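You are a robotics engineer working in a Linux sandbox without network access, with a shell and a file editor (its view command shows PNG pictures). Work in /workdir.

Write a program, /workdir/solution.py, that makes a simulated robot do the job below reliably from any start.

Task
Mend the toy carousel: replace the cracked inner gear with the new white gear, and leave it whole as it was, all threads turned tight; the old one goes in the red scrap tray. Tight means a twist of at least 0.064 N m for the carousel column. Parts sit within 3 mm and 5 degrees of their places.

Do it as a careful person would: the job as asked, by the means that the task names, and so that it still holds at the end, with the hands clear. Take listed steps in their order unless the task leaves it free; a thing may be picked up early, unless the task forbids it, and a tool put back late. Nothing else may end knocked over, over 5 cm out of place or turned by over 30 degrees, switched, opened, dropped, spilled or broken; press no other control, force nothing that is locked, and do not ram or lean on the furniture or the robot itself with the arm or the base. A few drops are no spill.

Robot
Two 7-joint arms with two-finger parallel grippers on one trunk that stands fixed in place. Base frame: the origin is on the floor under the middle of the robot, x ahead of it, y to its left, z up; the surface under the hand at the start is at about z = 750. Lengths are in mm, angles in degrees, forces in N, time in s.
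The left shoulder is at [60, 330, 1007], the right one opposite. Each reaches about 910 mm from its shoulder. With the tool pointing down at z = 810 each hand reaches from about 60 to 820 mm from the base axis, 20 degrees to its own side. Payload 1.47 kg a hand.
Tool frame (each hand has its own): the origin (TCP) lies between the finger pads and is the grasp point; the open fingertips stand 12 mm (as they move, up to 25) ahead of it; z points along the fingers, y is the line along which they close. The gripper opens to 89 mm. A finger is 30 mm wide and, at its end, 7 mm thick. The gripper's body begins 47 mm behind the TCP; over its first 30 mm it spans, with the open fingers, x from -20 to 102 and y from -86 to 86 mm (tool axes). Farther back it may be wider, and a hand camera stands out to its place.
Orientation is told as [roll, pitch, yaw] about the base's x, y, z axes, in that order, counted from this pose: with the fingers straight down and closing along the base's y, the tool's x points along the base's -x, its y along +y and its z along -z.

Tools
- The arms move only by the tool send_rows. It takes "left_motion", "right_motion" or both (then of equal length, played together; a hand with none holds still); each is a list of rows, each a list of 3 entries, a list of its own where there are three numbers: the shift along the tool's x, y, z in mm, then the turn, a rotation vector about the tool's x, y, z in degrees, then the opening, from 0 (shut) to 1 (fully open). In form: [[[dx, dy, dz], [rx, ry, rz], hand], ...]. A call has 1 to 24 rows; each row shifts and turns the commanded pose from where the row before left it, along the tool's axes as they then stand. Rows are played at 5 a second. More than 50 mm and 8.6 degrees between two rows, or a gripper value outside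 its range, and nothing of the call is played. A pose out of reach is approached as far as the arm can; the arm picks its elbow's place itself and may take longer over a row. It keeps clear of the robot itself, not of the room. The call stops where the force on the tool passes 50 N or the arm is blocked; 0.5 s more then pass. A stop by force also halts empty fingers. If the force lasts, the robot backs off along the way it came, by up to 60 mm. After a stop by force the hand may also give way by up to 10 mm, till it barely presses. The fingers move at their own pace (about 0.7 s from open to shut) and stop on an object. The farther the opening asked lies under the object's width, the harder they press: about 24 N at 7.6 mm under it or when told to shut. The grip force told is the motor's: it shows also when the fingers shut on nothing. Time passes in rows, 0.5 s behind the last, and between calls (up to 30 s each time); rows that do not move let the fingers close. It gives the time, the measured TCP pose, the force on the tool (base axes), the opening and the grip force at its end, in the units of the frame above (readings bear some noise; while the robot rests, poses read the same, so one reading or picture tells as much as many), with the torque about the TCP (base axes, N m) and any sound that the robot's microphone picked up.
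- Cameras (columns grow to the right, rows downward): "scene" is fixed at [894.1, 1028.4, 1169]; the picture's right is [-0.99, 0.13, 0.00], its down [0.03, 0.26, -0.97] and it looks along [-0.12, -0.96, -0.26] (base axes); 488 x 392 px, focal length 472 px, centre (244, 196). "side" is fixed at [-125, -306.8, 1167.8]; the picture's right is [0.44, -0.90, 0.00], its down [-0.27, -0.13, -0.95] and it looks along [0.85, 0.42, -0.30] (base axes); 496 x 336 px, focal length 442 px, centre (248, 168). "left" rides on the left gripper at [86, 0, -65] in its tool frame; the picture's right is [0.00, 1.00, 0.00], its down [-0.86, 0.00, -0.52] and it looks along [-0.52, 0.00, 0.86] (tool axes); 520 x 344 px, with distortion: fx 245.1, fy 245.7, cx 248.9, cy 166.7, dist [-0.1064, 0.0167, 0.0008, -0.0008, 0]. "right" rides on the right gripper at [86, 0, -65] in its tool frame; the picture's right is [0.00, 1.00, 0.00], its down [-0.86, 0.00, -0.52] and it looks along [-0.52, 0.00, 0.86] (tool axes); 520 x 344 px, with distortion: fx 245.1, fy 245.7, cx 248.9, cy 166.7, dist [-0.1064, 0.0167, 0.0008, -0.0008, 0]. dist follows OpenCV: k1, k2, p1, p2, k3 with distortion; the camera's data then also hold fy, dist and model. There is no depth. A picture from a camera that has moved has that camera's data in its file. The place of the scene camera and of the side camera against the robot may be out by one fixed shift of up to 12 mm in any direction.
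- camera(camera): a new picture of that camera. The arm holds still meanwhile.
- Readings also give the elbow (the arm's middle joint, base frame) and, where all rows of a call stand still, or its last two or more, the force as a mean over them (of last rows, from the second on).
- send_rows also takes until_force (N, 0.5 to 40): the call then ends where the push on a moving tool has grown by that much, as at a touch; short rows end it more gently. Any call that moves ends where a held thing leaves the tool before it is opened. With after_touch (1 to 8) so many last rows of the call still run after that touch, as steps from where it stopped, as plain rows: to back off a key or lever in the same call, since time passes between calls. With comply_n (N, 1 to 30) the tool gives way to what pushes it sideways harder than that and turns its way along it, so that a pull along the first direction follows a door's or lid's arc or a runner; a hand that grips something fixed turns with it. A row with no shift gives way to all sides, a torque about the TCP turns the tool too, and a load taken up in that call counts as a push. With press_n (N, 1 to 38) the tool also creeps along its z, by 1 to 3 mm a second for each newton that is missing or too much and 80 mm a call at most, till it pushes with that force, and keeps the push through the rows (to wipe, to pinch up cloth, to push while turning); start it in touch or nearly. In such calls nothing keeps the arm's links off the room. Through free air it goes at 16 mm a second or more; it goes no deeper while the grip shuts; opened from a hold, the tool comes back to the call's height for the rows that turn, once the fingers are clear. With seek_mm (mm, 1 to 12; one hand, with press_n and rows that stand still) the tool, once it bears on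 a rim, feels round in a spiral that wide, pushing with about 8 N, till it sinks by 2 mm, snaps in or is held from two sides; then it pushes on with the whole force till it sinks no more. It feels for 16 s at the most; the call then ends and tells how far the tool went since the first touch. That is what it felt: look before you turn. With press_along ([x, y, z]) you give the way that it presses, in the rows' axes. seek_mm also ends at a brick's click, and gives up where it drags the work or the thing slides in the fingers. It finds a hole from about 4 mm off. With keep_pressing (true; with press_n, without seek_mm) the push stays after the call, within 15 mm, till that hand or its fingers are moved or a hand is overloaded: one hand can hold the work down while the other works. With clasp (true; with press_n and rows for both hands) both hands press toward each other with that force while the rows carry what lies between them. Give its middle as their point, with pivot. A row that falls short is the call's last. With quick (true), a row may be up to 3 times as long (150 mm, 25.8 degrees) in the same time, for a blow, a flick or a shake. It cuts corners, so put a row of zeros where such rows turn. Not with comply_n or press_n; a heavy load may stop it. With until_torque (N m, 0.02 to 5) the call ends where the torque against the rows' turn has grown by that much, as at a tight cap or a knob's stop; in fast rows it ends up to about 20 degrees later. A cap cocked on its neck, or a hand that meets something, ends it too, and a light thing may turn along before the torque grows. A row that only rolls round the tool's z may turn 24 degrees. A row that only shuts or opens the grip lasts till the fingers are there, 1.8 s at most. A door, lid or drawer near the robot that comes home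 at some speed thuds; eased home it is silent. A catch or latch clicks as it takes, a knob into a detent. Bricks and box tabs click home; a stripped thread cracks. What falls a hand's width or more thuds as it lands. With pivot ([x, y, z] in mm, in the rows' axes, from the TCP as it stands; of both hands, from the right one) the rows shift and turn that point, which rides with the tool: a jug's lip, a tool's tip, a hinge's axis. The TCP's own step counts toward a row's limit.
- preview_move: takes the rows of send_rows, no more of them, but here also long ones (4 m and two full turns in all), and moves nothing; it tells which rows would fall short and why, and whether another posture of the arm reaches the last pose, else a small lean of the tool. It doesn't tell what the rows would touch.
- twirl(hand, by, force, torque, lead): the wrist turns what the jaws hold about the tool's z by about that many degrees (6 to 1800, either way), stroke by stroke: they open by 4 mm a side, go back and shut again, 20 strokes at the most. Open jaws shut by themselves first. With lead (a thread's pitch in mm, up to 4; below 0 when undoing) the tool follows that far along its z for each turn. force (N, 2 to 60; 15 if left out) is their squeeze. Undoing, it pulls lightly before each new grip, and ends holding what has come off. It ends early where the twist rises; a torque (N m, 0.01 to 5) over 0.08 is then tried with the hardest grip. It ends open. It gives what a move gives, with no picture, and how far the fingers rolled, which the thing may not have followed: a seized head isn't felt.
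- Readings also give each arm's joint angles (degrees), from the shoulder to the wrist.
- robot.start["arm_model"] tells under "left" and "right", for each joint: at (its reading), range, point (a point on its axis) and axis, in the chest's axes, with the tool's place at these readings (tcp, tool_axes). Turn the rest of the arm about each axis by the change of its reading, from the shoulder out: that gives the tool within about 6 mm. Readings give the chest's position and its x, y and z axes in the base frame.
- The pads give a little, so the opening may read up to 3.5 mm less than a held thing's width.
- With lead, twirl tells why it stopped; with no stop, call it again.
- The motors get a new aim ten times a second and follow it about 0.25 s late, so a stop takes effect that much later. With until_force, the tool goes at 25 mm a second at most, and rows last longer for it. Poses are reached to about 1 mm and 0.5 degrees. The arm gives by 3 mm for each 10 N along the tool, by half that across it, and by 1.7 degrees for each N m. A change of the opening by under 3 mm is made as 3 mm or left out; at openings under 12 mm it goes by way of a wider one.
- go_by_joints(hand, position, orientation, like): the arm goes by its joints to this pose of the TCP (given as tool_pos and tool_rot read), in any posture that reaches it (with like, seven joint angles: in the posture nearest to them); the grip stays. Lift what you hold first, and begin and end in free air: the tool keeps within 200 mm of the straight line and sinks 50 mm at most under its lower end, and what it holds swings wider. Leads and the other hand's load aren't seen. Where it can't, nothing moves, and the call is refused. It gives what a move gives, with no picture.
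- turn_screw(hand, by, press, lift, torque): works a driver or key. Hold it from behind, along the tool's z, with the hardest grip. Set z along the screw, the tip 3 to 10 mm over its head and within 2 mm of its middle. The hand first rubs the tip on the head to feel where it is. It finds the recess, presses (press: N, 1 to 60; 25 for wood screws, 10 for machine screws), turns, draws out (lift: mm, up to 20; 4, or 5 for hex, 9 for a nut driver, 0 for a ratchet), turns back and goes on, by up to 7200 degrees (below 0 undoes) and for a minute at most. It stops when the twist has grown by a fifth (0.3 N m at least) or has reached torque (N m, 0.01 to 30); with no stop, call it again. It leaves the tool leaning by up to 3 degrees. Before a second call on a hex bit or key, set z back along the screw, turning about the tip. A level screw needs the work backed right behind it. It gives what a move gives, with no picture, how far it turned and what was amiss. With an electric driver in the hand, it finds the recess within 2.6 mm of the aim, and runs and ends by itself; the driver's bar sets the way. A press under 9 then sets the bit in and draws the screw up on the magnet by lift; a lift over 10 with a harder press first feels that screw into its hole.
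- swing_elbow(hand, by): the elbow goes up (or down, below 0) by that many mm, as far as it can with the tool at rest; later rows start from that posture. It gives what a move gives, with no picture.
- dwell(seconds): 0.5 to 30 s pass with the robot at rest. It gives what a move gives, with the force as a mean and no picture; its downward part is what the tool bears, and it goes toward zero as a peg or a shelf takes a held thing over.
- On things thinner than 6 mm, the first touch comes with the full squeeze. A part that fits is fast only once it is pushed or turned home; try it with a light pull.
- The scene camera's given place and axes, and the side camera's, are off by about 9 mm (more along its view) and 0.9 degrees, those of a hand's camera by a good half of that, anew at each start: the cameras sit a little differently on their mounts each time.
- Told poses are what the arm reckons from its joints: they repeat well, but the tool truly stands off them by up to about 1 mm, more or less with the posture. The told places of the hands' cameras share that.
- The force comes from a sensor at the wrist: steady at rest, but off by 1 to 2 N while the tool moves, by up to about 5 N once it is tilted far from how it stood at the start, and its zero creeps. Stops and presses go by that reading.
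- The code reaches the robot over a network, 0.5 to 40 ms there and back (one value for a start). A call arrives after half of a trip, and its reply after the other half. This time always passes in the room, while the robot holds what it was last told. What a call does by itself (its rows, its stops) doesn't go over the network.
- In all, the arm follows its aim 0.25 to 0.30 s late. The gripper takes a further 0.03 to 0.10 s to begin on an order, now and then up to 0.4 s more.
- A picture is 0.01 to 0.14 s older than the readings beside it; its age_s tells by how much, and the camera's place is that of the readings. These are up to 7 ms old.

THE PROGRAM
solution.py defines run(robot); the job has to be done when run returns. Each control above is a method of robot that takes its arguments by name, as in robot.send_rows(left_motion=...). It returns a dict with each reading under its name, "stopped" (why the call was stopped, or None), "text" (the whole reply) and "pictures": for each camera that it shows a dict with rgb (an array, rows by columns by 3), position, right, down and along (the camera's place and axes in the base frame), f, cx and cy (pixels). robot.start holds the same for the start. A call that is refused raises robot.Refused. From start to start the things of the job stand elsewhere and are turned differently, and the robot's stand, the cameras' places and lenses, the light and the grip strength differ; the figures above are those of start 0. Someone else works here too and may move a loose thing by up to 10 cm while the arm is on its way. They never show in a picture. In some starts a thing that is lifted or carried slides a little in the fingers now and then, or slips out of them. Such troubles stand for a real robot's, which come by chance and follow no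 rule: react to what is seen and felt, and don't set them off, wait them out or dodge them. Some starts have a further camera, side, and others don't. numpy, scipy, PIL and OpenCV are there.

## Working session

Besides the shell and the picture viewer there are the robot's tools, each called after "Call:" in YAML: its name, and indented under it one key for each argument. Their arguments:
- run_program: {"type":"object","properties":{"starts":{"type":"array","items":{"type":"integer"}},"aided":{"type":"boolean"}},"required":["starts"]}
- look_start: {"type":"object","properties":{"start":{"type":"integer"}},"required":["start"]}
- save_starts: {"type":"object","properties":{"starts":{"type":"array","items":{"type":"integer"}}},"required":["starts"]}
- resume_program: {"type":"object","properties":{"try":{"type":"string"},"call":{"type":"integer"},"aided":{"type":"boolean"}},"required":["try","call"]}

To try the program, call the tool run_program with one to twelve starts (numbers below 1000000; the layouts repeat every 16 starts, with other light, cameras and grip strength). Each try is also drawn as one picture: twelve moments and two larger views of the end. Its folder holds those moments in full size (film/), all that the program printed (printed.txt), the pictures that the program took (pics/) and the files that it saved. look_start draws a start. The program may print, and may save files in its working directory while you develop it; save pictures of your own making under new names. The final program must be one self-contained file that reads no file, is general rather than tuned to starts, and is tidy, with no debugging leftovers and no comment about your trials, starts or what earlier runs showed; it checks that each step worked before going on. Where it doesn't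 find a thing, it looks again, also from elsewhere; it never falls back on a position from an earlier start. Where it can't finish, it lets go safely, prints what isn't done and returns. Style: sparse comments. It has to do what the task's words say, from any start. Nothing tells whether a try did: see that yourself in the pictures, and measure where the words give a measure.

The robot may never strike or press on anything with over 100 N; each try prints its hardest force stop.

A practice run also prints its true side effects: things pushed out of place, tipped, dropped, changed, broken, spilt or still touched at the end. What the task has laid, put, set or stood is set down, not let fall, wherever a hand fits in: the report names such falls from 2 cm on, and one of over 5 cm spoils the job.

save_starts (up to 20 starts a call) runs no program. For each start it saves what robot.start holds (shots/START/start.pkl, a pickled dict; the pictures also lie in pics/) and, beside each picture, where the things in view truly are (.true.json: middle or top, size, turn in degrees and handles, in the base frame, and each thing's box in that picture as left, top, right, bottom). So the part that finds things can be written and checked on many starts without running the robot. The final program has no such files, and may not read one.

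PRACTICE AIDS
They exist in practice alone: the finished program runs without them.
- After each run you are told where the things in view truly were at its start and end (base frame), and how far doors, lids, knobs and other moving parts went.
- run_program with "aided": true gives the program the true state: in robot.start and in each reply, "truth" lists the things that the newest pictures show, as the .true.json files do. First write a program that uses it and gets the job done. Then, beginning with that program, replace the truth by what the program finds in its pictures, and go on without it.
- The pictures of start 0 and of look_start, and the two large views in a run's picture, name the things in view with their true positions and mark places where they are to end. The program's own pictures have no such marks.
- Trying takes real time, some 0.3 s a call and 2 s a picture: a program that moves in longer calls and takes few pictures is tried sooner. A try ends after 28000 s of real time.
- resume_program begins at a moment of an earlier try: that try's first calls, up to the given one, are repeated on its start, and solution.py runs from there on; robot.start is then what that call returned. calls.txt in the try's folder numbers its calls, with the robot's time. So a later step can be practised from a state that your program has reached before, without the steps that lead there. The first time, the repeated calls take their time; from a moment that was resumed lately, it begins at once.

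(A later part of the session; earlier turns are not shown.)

```bash
cd /workdir; ls; ls dev runs; cat dev/lib.py; cat dev/geo.py; cat dev/e12.py; cat dev/mont.py
```

```text
dev
pics
runs
shots
solution.py
start0
dev:
e1.py
e10.py
e11.py
e12.py
e2.py
e3.py
e4.py
e5.py
e6.py
e7.py
e8.py
e9.py
geo.py
lib.py
lst.py
m_left.png
m_right.png
m_scene.png
m_side.png
mk.sh
mont.py
t1.py
v.png
v2.png

runs:
002_start1
003_start1
004_start1
005_start1
006_start1
007_start1
008_start1
009_start1
010_start8
011_start1
012_start1
014_start0
014_start10
014_start12
014_start13
014_start14
014_start15
014_start2
014_start3
014_start4
014_start5
014_start7
014_start8
import numpy as np, cv2
from scipy.spatial.transform import Rotation as Rot

R0 = np.diag([-1.0, 1.0, -1.0])
def ori(roll=0, pitch=0, yaw=0):
    return Rot.from_euler('xyz', [roll, pitch, yaw], degrees=True).as_matrix() @ R0
def wrap(a, period=360.0):
    return (a + period / 2) % period - period / 2
def at(c, h): return np.array([c[0], c[1], h], float)

class Hand:
    def __init__(s, bot, name):
        s.b, s.n = bot, name
        s.side = 1 if name == 'left' else -1
        s.sh = np.array([60, 330 * s.side, 1007.])
        s.g = min(1.0, s.get('grip_width') / 88.7)
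        if s.get('finger_force') > 5: s.g = max(0, s.g - 0.12)
        s.sync()
    def get(s, k): return s.b.last[s.n + '_' + k]
    @property
    def p(s): return np.array(s.get('tool_pos'), float)
    @property
    def R(s): return ori(*s.get('tool_rot'))
    def out(s, p): return np.degrees(np.arctan2(p[1] - s.sh[1], p[0] - s.sh[0])) + 180
    def sync(s):
        s.ap, s.aR = s.p, s.R
        _, s.tilt, yaw = s.get('tool_rot')
        guess = s.out(s.p) + s.side * s.get('joint angles')[6]
        s.yaw = guess + wrap(yaw - guess)
    def rows(s, p, yaw, tilt, g, step, turn):
        n = int(max(1, np.ceil(np.linalg.norm(p - s.ap) / step), np.ceil((np.hypot(yaw - s.yaw, tilt - s.tilt) + .5) / turn)))
        out = []; q, Q = s.ap, s.aR
        for i in range(1, n + 1):
            t = i / n
            q1 = s.ap + (p - s.ap) * t
            Q1 = ori(0, s.tilt + (tilt - s.tilt) * t, s.yaw + (yaw - s.yaw) * t)
            out.append([(Q.T @ (q1 - q)).tolist(), Rot.from_matrix(Q.T @ Q1).as_rotvec(degrees=True).tolist(), float(g)])
            q, Q = q1, Q1
        return out
    def send(s, rows, **k):
        for i in range(0, len(rows), 24):
            r = s.b.call('send_rows', **{s.n + '_motion': rows[i:i + 24]}, **k)
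            s.g = rows[i:i+24][-1][2]
            if r['stopped']: break
        return r
    def go(s, p, yaw=None, tilt=None, g=None, step=45, turn=8, quiet=False, **k):
        p = np.array(p, float)
        yaw = s.yaw if yaw is None else yaw; tilt = s.tilt if tilt is None else tilt
        r = s.send(s.rows(p, yaw, tilt, s.g if g is None else g, step, turn), **k)
        if r['stopped'] or np.linalg.norm(s.p - p) > 4 or 'press_n' in k or 'comply_n' in k:
            t = tilt
            s.sync()
            if abs(s.tilt - t) < 1.5: s.tilt = t
        else:
            s.ap, s.aR, s.yaw, s.tilt = p, ori(0, tilt, yaw), yaw, tilt
            s.ap = s.ap + 0.3 * (s.p - s.ap)
            s.aR = s.aR @ Rot.from_rotvec(0.3 * Rot.from_matrix(s.aR.T @ s.R).as_rotvec()).as_matrix()
        if not quiet: print('go', np.round(p, 1), s.state(), (r['stopped'] or '')[:60])
        return r
    def roll(s, by, dz=0, rate=22, **k):
        n = int(np.ceil(abs(by) / rate))
        r = s.send([[[0, 0, -dz / n], [0, 0, -by / n], s.g]] * n, **k)
        if r['stopped'] or 'press_n' in k or 'comply_n' in k: s.sync(); s.tilt = 0
        else:
            s.ap = s.ap - s.aR[:, 2] * dz; s.aR = s.aR @ Rot.from_euler('z', -by, degrees=True).as_matrix(); s.yaw += by
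        print('roll', by, s.state(), (r['stopped'] or '')[:90])
        return r
    def grip(s, w, n=1):
        r = s.send([[[0,0,0],[0,0,0],max(0, min(1, w / 88.7))]]*n)
        print('grip', w, s.state(), r['stopped'] or '')
        return r
    def state(s):
        return ' '.join(f"{a}{s.get(k)}".replace(', ', ',') for a, k in (('p','tool_pos'),('r','tool_rot'),('F','force'),('T','ft_torque'),('w','grip_width'),('f','finger_force')))
    def pic(s):
        return s.b.call('camera', camera=s.n)['pictures'][s.n]

class Bot:
    def __init__(s, robot):
        s.robot = robot; s.last = dict(robot.start); s.truth = {}
        s.note(robot.start)
        s.L, s.Rt = Hand(s, 'left'), Hand(s, 'right')
    def note(s, r):
        for t in r.get('truth') or []:
            s.truth[t['name']] = t
    def call(s, f, **k):
        r = getattr(s.robot, f)(**k)
        s.last.update(r); s.note(r)
        return r
def extra(r):
    return {k: v for k, v in r.items() if not k.startswith(('left_', 'right_', 'chest', 'head', 'left joints', 'right joints')) and k not in ('text', 'truth', 'pictures')}
def show(b, *names):
    print('  T', '; '.join(f"{n} {t.get('centre')} y{t.get('yaw')} t{t.get('tilt')}" for n, t in b.truth.items() if any(m in n for m in names) and 'wheels' not in n))
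def put(L, k, ztouch, yaw, w=48, high=1000):
    L.go(at(L.ap, high), quiet=True)
    L.go(at(k, high), yaw, quiet=True); L.go(at(k, ztouch + 8), quiet=True)
    L.go(at(k, ztouch - 8), until_force=3, step=3)
    L.grip(w); L.go(at(k, high), quiet=True)
import numpy as np, cv2, json, pickle, glob
from PIL import Image
def load(f):
    d=json.load(open(f.replace('.png','.json')))
    d={k:(np.array(v) if isinstance(v,list) else v) for k,v in d.items()}
    d['rgb']=np.array(Image.open(f).convert('RGB'))
    return d
def proj(p,P):
    D=np.asarray(P,float)-p['position']
    z=D@p['along']; x=D@p['right']/z; y=D@p['down']/z
    bad=z<=1
    if 'dist' in p:
        k1,k2,p1,p2,k3=p['dist']; r=x*x+y*y; s=1+k1*r+k2*r*r
        bad=bad|(r>3)
        x,y=x*s+2*p1*x*y+p2*(r+2*x*x), y*s+p1*(r+2*y*y)+2*p2*x*y
    u=np.where(bad,-1e4,p['cx']+p['f']*x); v=np.where(bad,-1e4,p['cy']+p.get('fy',p['f'])*y)
    return np.stack([u,v],-1)
def ray(p,uv):
    uv=np.asarray(uv,float).reshape(-1,1,2)
    K=np.array([[p['f'],0,p['cx']],[0,p.get('fy',p['f']),p['cy']],[0,0,1]])
    n=cv2.undistortPointsIter(uv,K,np.array(p.get('dist',np.zeros(5)),float),None,None,(3,30,1e-6)).reshape(-1,2)
    return n[:,:1]*p['right']+n[:,1:]*p['down']+p['along']
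def back(p,uv,z):
    d=ray(p,uv); return p['position']+d*((z-p['position'][2])/d[:,2:])
def top(p,c,z,half,res):
    t=np.arange(half,-half-1e-6,-res)
    X,Y=np.meshgrid(c[0]+t,c[1]+t,indexing='ij')
    uv=proj(p,np.stack([X,Y,np.full_like(X,z)],-1)).astype(np.float32)
    return cv2.remap(p['rgb'],uv[...,0],uv[...,1],cv2.INTER_CUBIC)
def truth(s):
    T={}
    for f in glob.glob(f'shots/{s}/pics/*.true.json'):
        for t in json.load(open(f))['things']: T[t['name']]=t
    return T
def polar(A, deg, r): return A.sh[:2] + r * np.array([np.cos(np.radians(deg)), np.sin(np.radians(deg))])
def run(robot):
    b = Bot(robot)
    c = np.array(b.truth['carousel base']['centre'][:2])
    A, B = sorted([b.L, b.Rt], key=lambda a: np.linalg.norm(c - a.sh[:2]) - 20 * a.side)
    def park(X):
        p = polar(X, 30 * X.side, 300)
        X.go(at(p, 1120), X.out(p), 0, 1)
        print(X.n, X.get('joint angles'))
    def calib(A):
        d = A.out(c) - 180; r = np.linalg.norm(c - A.sh[:2])
        for tw, tilt, z in ((-100, 10, 1030), (0, 30, 1030), (100, 10, 1030), (0, 0, 1010)):
            p = polar(A, d, min(r, 680 if tilt == 30 else 630))
            A.go(at(p, z), d + 180 + tw, tilt); A.pic(); print(A.get('joint angles'))
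    def survey(A):
        d = A.out(c) - 180; r = np.linalg.norm(c - A.sh[:2])
        r = np.clip(r, 420, 600); a = np.degrees(250 / r)
        for k in (-1, 0, 1):
            p = polar(A, d + k * a * A.side, r)
            A.go(at(p, 1150), A.out(p), 31, 1); A.pic(); print(A.get('joint angles'))
    park(B); park(A)
    calib(A); survey(A)
    if A is b.Rt:
        park(A); calib(B); survey(B)
import sys
from PIL import Image, ImageDraw
# usage: out scale cols rot files...
out, sc, cols, rot = sys.argv[1], float(sys.argv[2]), int(sys.argv[3]), int(sys.argv[4])
ims=[]
for f in sys.argv[5:]:
    im=Image.open(f).convert('RGB').rotate(rot,expand=True)
    im=im.resize((int(im.width*sc),int(im.height*sc)),Image.LANCZOS)
    ImageDraw.Draw(im).text((3,3),'/'.join(f.split('/')[-3:]).replace('/pics',''),fill=(255,255,0))
    ims.append(im)
w=max(i.width for i in ims);h=max(i.height for i in ims)
M=Image.new('RGB',(w*min(cols,len(ims)),h*((len(ims)+cols-1)//cols)))
for k,i in enumerate(ims): M.paste(i,((k%cols)*w,(k//cols)*h))
M.save(out)
```

```bash
cd /workdir; ls runs/014_start0 runs/014_start0/pics; cat runs/014_start0/calls.txt | cut -c1-200 | head -50; ls shots/0 shots/0/pics; cat shots/0/pics/*scene.true.json | head -c 3000
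```

```text
runs/014_start0:
calls.txt
film
film.png
pics
printed.txt
solution.py

runs/014_start0/pics:
000_left.json
000_left.png
000_right.json
000_right.png
000_scene.json
000_scene.png
000_side.json
000_side.png
009_left.json
009_left.png
011_left.json
011_left.png
014_left.json
014_left.png
016_left.json
016_left.png
019_left.json
019_left.png
021_left.json
021_left.png
023_left.json
023_left.png
1 5.4 s send_rows
2 6.5 s send_rows
3 11.8 s send_rows
4 12.9 s send_rows
5 17.6 s send_rows
6 17.6 s camera
7 20.7 s send_rows
8 20.7 s camera
9 23.9 s send_rows
10 23.9 s camera
11 27.0 s send_rows
12 27.0 s camera
13 28.9 s send_rows
14 28.9 s camera
15 30.7 s send_rows
16 30.7 s camera
17 32.7 s send_rows
18 32.7 s camera
shots/0:
pics
start.pkl

shots/0/pics:
000_left.json
000_left.png
000_left.true.json
000_right.json
000_right.png
000_right.true.json
000_scene.json
000_scene.png
000_scene.true.json
000_side.json
000_side.png
000_side.true.json
{"time_s": 0.0, "things": [{"name": "carousel base", "centre": [592.0, 6.0, 804.0], "size": [140.0, 140.0, 108.0], "yaw": -122.0, "tilt": 0, "foot_top_z": [750.0, 858.0], "box": [278, 244, 338, 267]}, {"name": "white gear", "centre": [806.0, 197.0, 766.0], "size": [40.0, 40.0, 25.0], "yaw": -134.0, "tilt": 0, "foot_top_z": [754.0, 779.0], "box": [214, 281, 236, 300]}, {"name": "carousel cover", "centre": [592.0, 6.0, 799.0], "size": [140.0, 140.0, 43.0], "yaw": -122.0, "tilt": 0, "foot_top_z": [778.0, 821.0], "box": [278, 230, 339, 255]}, {"name": "horse platform", "centre": [592.0, 6.0, 855.0], "size": [152.0, 152.0, 63.0], "yaw": -122.0, "tilt": 0, "foot_top_z": [824.0, 887.0], "box": [276, 197, 342, 237]}, {"name": "striped canopy", "centre": [592.0, 6.0, 941.0], "size": [161.0, 161.0, 65.0], "yaw": -122.0, "tilt": 0, "foot_top_z":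 [908.0, 973.0], "box": [276, 162, 347, 200]}, {"name": "carousel column", "centre": [592.0, 6.0, 888.0], "size": [30.0, 30.0, 84.0], "yaw": -122.0, "tilt": 0, "foot_top_z": [846.0, 930.0], "box": [303, 199, 317, 218]}, {"name": "scrap tray", "top": [498.0, -185.0, 754.0], "size": [104.0, 94.0], "yaw": -160.0}, {"name": "red scrap tray", "centre": [498.0, -185.0, 759.0], "size": [110.0, 100.0, 18.0], "yaw": -160.0, "tilt": 0, "foot_top_z": [750.0, 768.0], "box": [326, 216, 349, 232]}, {"name": "rear wheels", "centre": [691.0, -402.0, 765.0], "moves": "turns", "axis": [-0.45, 0.89, 0.0], "pivot": [691.0, -402.0, 765.0], "now": 0.0, "shut_open": [0.0, 360.0], "box": [245, 202, 254, 211]}]}
```

```bash
cd /workdir; python dev/mont.py dev/v.png 1 3 0 runs/014_start0/pics/0{09,11,14,16,19,21,23}_left.png runs/014_start0/pics/000_scene.png runs/014_start0/pics/000_side.png; cat runs/014_start0/pics/009_left.json; ls runs/012_start1/pics | grep png | tr '\n' ' '
```

```text
{"position": [541.6, -50.3, 1108.6], "right": [-0.7506, 0.6607, -0.0021], "down": [0.615, 0.6999, 0.3631], "along": [0.2415, 0.2713, -0.9318], "f": 245.1, "cx": 248.9, "cy": 166.7, "fy": 245.7, "dist": [-0.1064, 0.0167, 0.0008, -0.0008, 0], "model": "radial", "age_s": 0.027}217_left.png 221_left.png 226_left.png 230_left.png 236_left.png 240_left.png 245_left.png 249_left.png 256_left.png 260_left.png 265_left.png 269_left.png 274_left.png 278_left.png 283_left.png 287_left.png 293_left.png 297_left.png 302_left.png 306_left.png 310_left.png 313_left.png 318_left.png 
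```

View /workdir/dev/v.png

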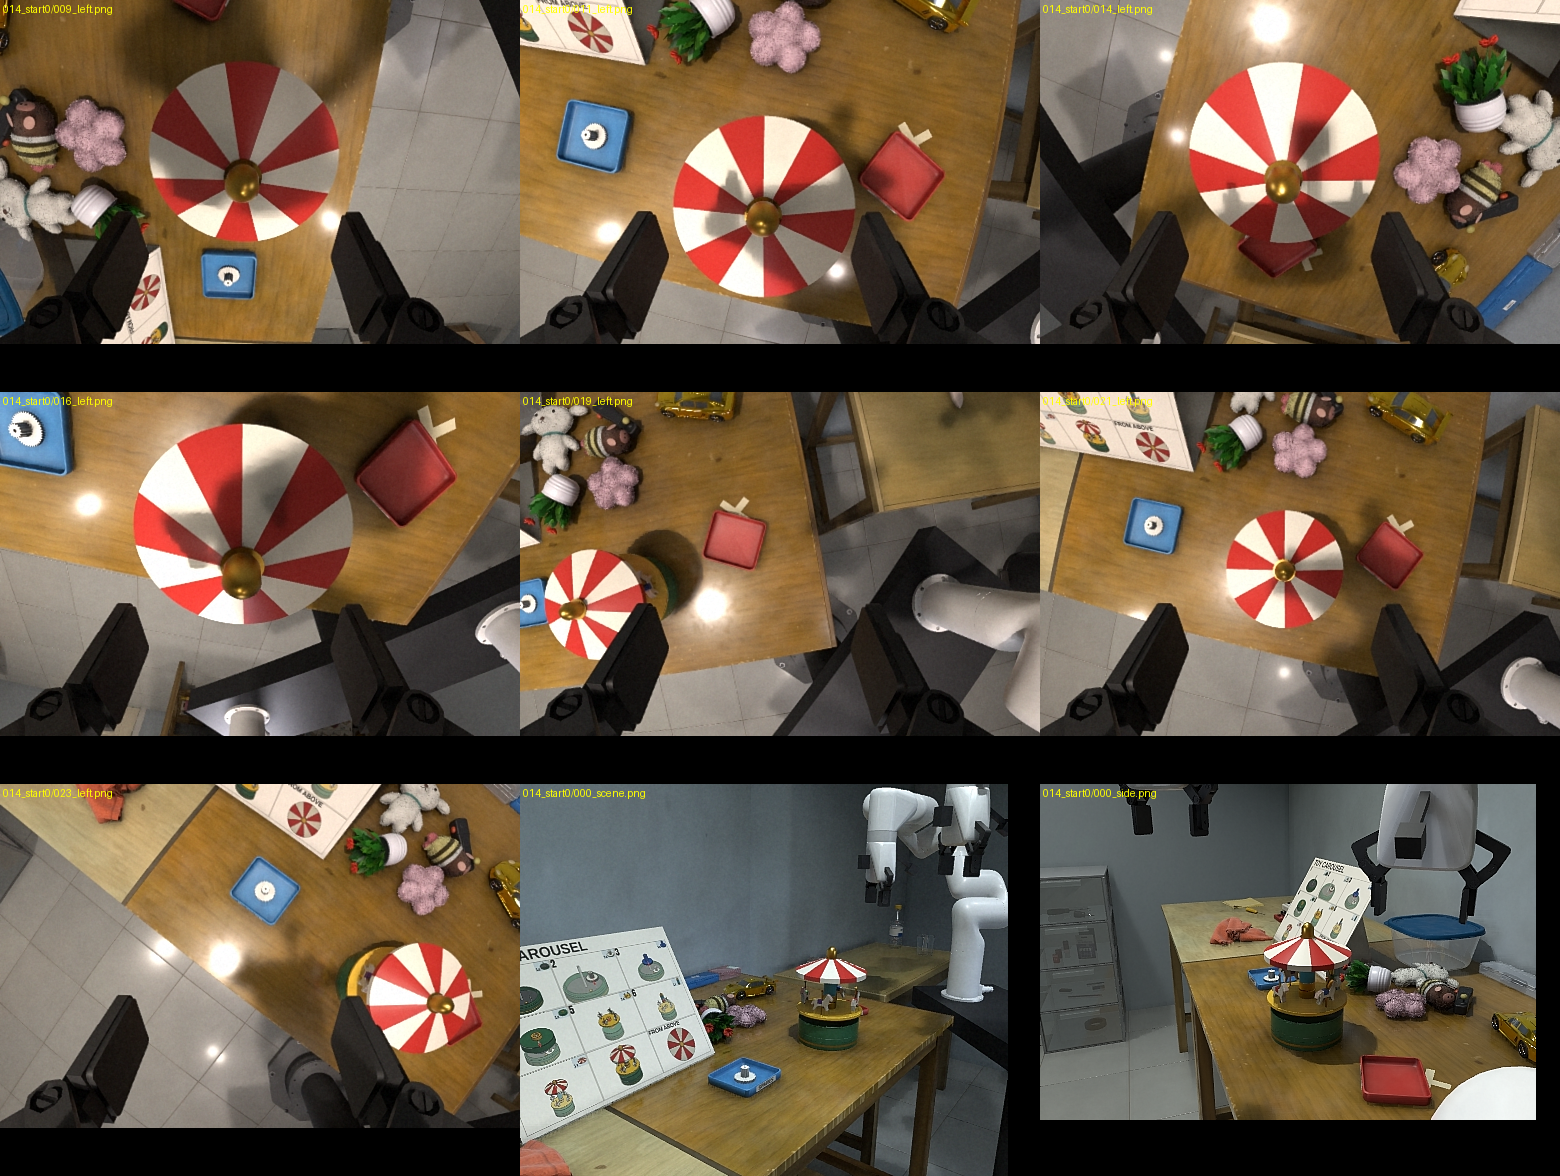

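```bash
cd /workdir; python dev/mont.py dev/v.png 0.9 4 0 runs/012_start1/pics/*_left.png; cat dev/e11.py; ls runs/*_start1/pics | grep png | tr '\n' ' '
```

```text
def pick(L, k, z, yaw, w, high=950):
    L.go(at(L.ap, max(high, L.ap[2])), quiet=True)
    L.go(at(k, high), yaw, 0, (w + 16) / 88.7, quiet=True); L.go(at(k, z + 60), quiet=True); L.pic()
    L.go(at(k, z + 8), quiet=True); L.go(at(k, z), until_force=4, quiet=True)
    L.grip(max(0, w - 12)); L.go(at(k, z + 20), quiet=True, step=10); L.pic(); L.go(at(k, high), quiet=True)
def seek(b, L, k, ztouch, zseat, yaw, w, high=950):
    L.go(at(k, high), yaw, quiet=True); L.go(at(k, ztouch + 6), quiet=True); L.pic()
    L.go(at(k, zseat - 2), until_force=3, step=3)
    if L.p[2] > zseat + 2:
        r = L.send([[[0,0,0],[0,0,0],L.g]] * 2, press_n=6, seek_mm=4); L.sync(); L.tilt = 0
        print('seek', L.state(), extra(r))
    if L.p[2] > zseat + 2:
        L.go(at(L.p, zseat - 2), until_force=6, step=3)
    if w:
        L.grip(w + 16); L.go(at(L.ap, high), quiet=True); L.pic()
def run(robot):
    b = Bot(robot); L = b.L
    c = np.array([479., 370, 0]); g = np.array([496., 338, 0])
    pick(L, (476, 582), 789.5, 200, 14.4)
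    seek(b, L, g + [1.5, 1.5, 0], 828, 805.5, 118, 14.4); show(b, 'base', 'gear')
    pick(L, (331, 470), 807.6, 200, 22)
    seek(b, L, c + [1.5, 1.5, 0], 916, 827.6, 180, 22); show(b, 'base', 'gear', 'wheel')
    pick(L, (349, 54), 804, 150, 42)
    seek(b, L, c + [1.5, 1.5, 0], 885, 832, 180, 42); show(b, 'base', 'cover')
    pick(L, (365, 200), 781.4, 161, 32)
    seek(b, L, c + [-1.5, 1.5, 0], 890, 855.4, 161, 32); show(b, 'base', 'cover', 'platform')
    pick(L, (329, 568), 820.7, 200, 30, 980)
    seek(b, L, c + [-1.5, -1.5, 0], 929, 922, 290, 0, 980); show(b, 'base', 'column', 'platform')
    L.pic()
    print(L.get('joint angles'))
    for i in range(2):
        L.roll(-220, press_n=3)
        L.grip(42); L.pic(); show(b, 'base', 'column', 'platform')
        L.roll(220); L.grip(18)
000_left.png 000_right.png 000_scene.png 000_side.png 003_left.png 005_left.png 008_left.png 010_left.png 012_left.png 016_left.png 018_left.png 000_left.png 000_right.png 000_scene.png 000_side.png 002_left.png 004_left.png 007_left.png 014_left.png 015_side.png 026_left.png 029_left.png 032_left.png 034_left.png 037_left.png 040_left.png 041_side.png 043_side.png 047_left.png 050_left.png 055_left.png 057_left.png 065_left.png 068_left.png 070_left.png 073_left.png 081_left.png 088_left.png 090_side.png 098_left.png 101_left.png 103_left.png 106_left.png 113_left.png 119_left.png 129_left.png 132_left.png 134_left.png 136_left.png 143_left.png 151_left.png 158_left.png 161_left.png 163_left.png 166_left.png 168_left.png 172_left.png 179_left.png 189_left.png 192_left.png 194_left.png 167_left.png 169_left.png 172_left.png 174_left.png 179_left.png 181_left.png 201_left.png 210_left.png 212_left.png 215_left.png 217_left.png 221_left.png 226_left.png 230_left.png 236_left.png 240_left.png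 245_left.png 249_left.png 256_left.png 260_left.png 265_left.png 269_left.png 274_left.png 278_left.png 283_left.png 287_left.png 293_left.png 297_left.png 302_left.png 306_left.png 310_left.png 313_left.png 318_left.png 
```

View /workdir/dev/v.png

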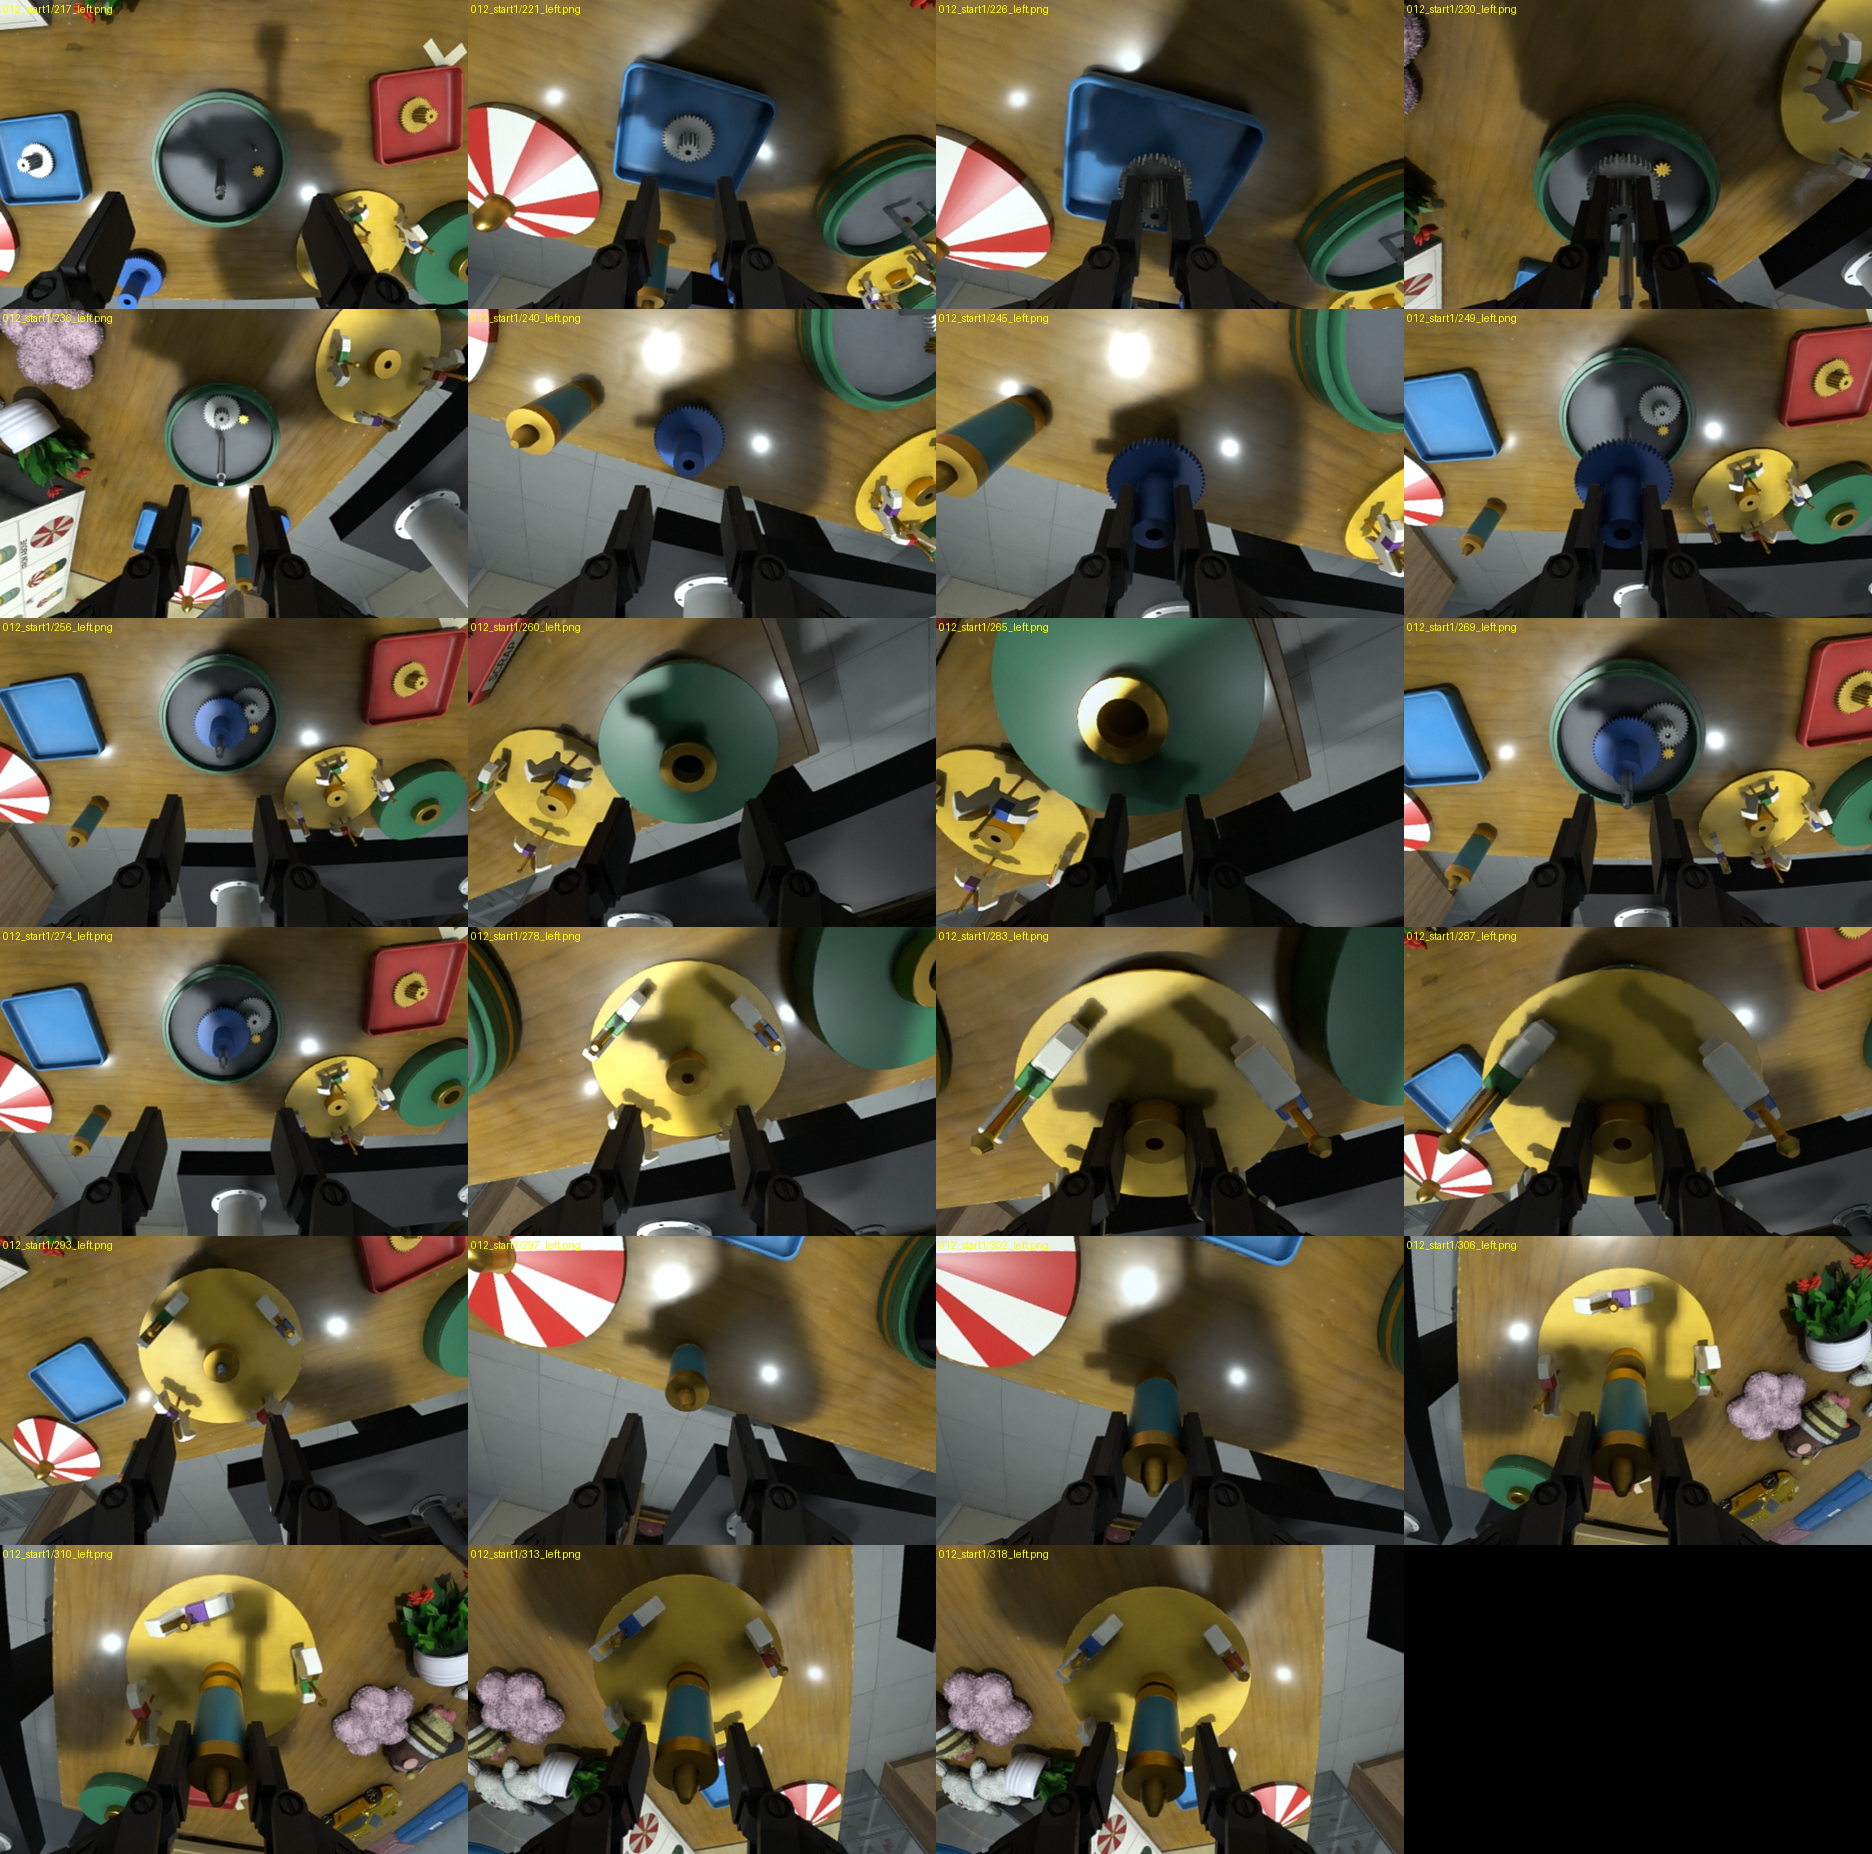

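```bash
cd /workdir; for s in 2 3 4 5 7 8 10 12 13 14 15; do ls runs/014_start$s/pics/*.png | grep -v 000_ | sed -n '2p;6p'; done > /tmp/l.txt; python dev/mont.py dev/v.png 0.85 4 0 $(cat /tmp/l.txt)
```

```text
(no output)
```

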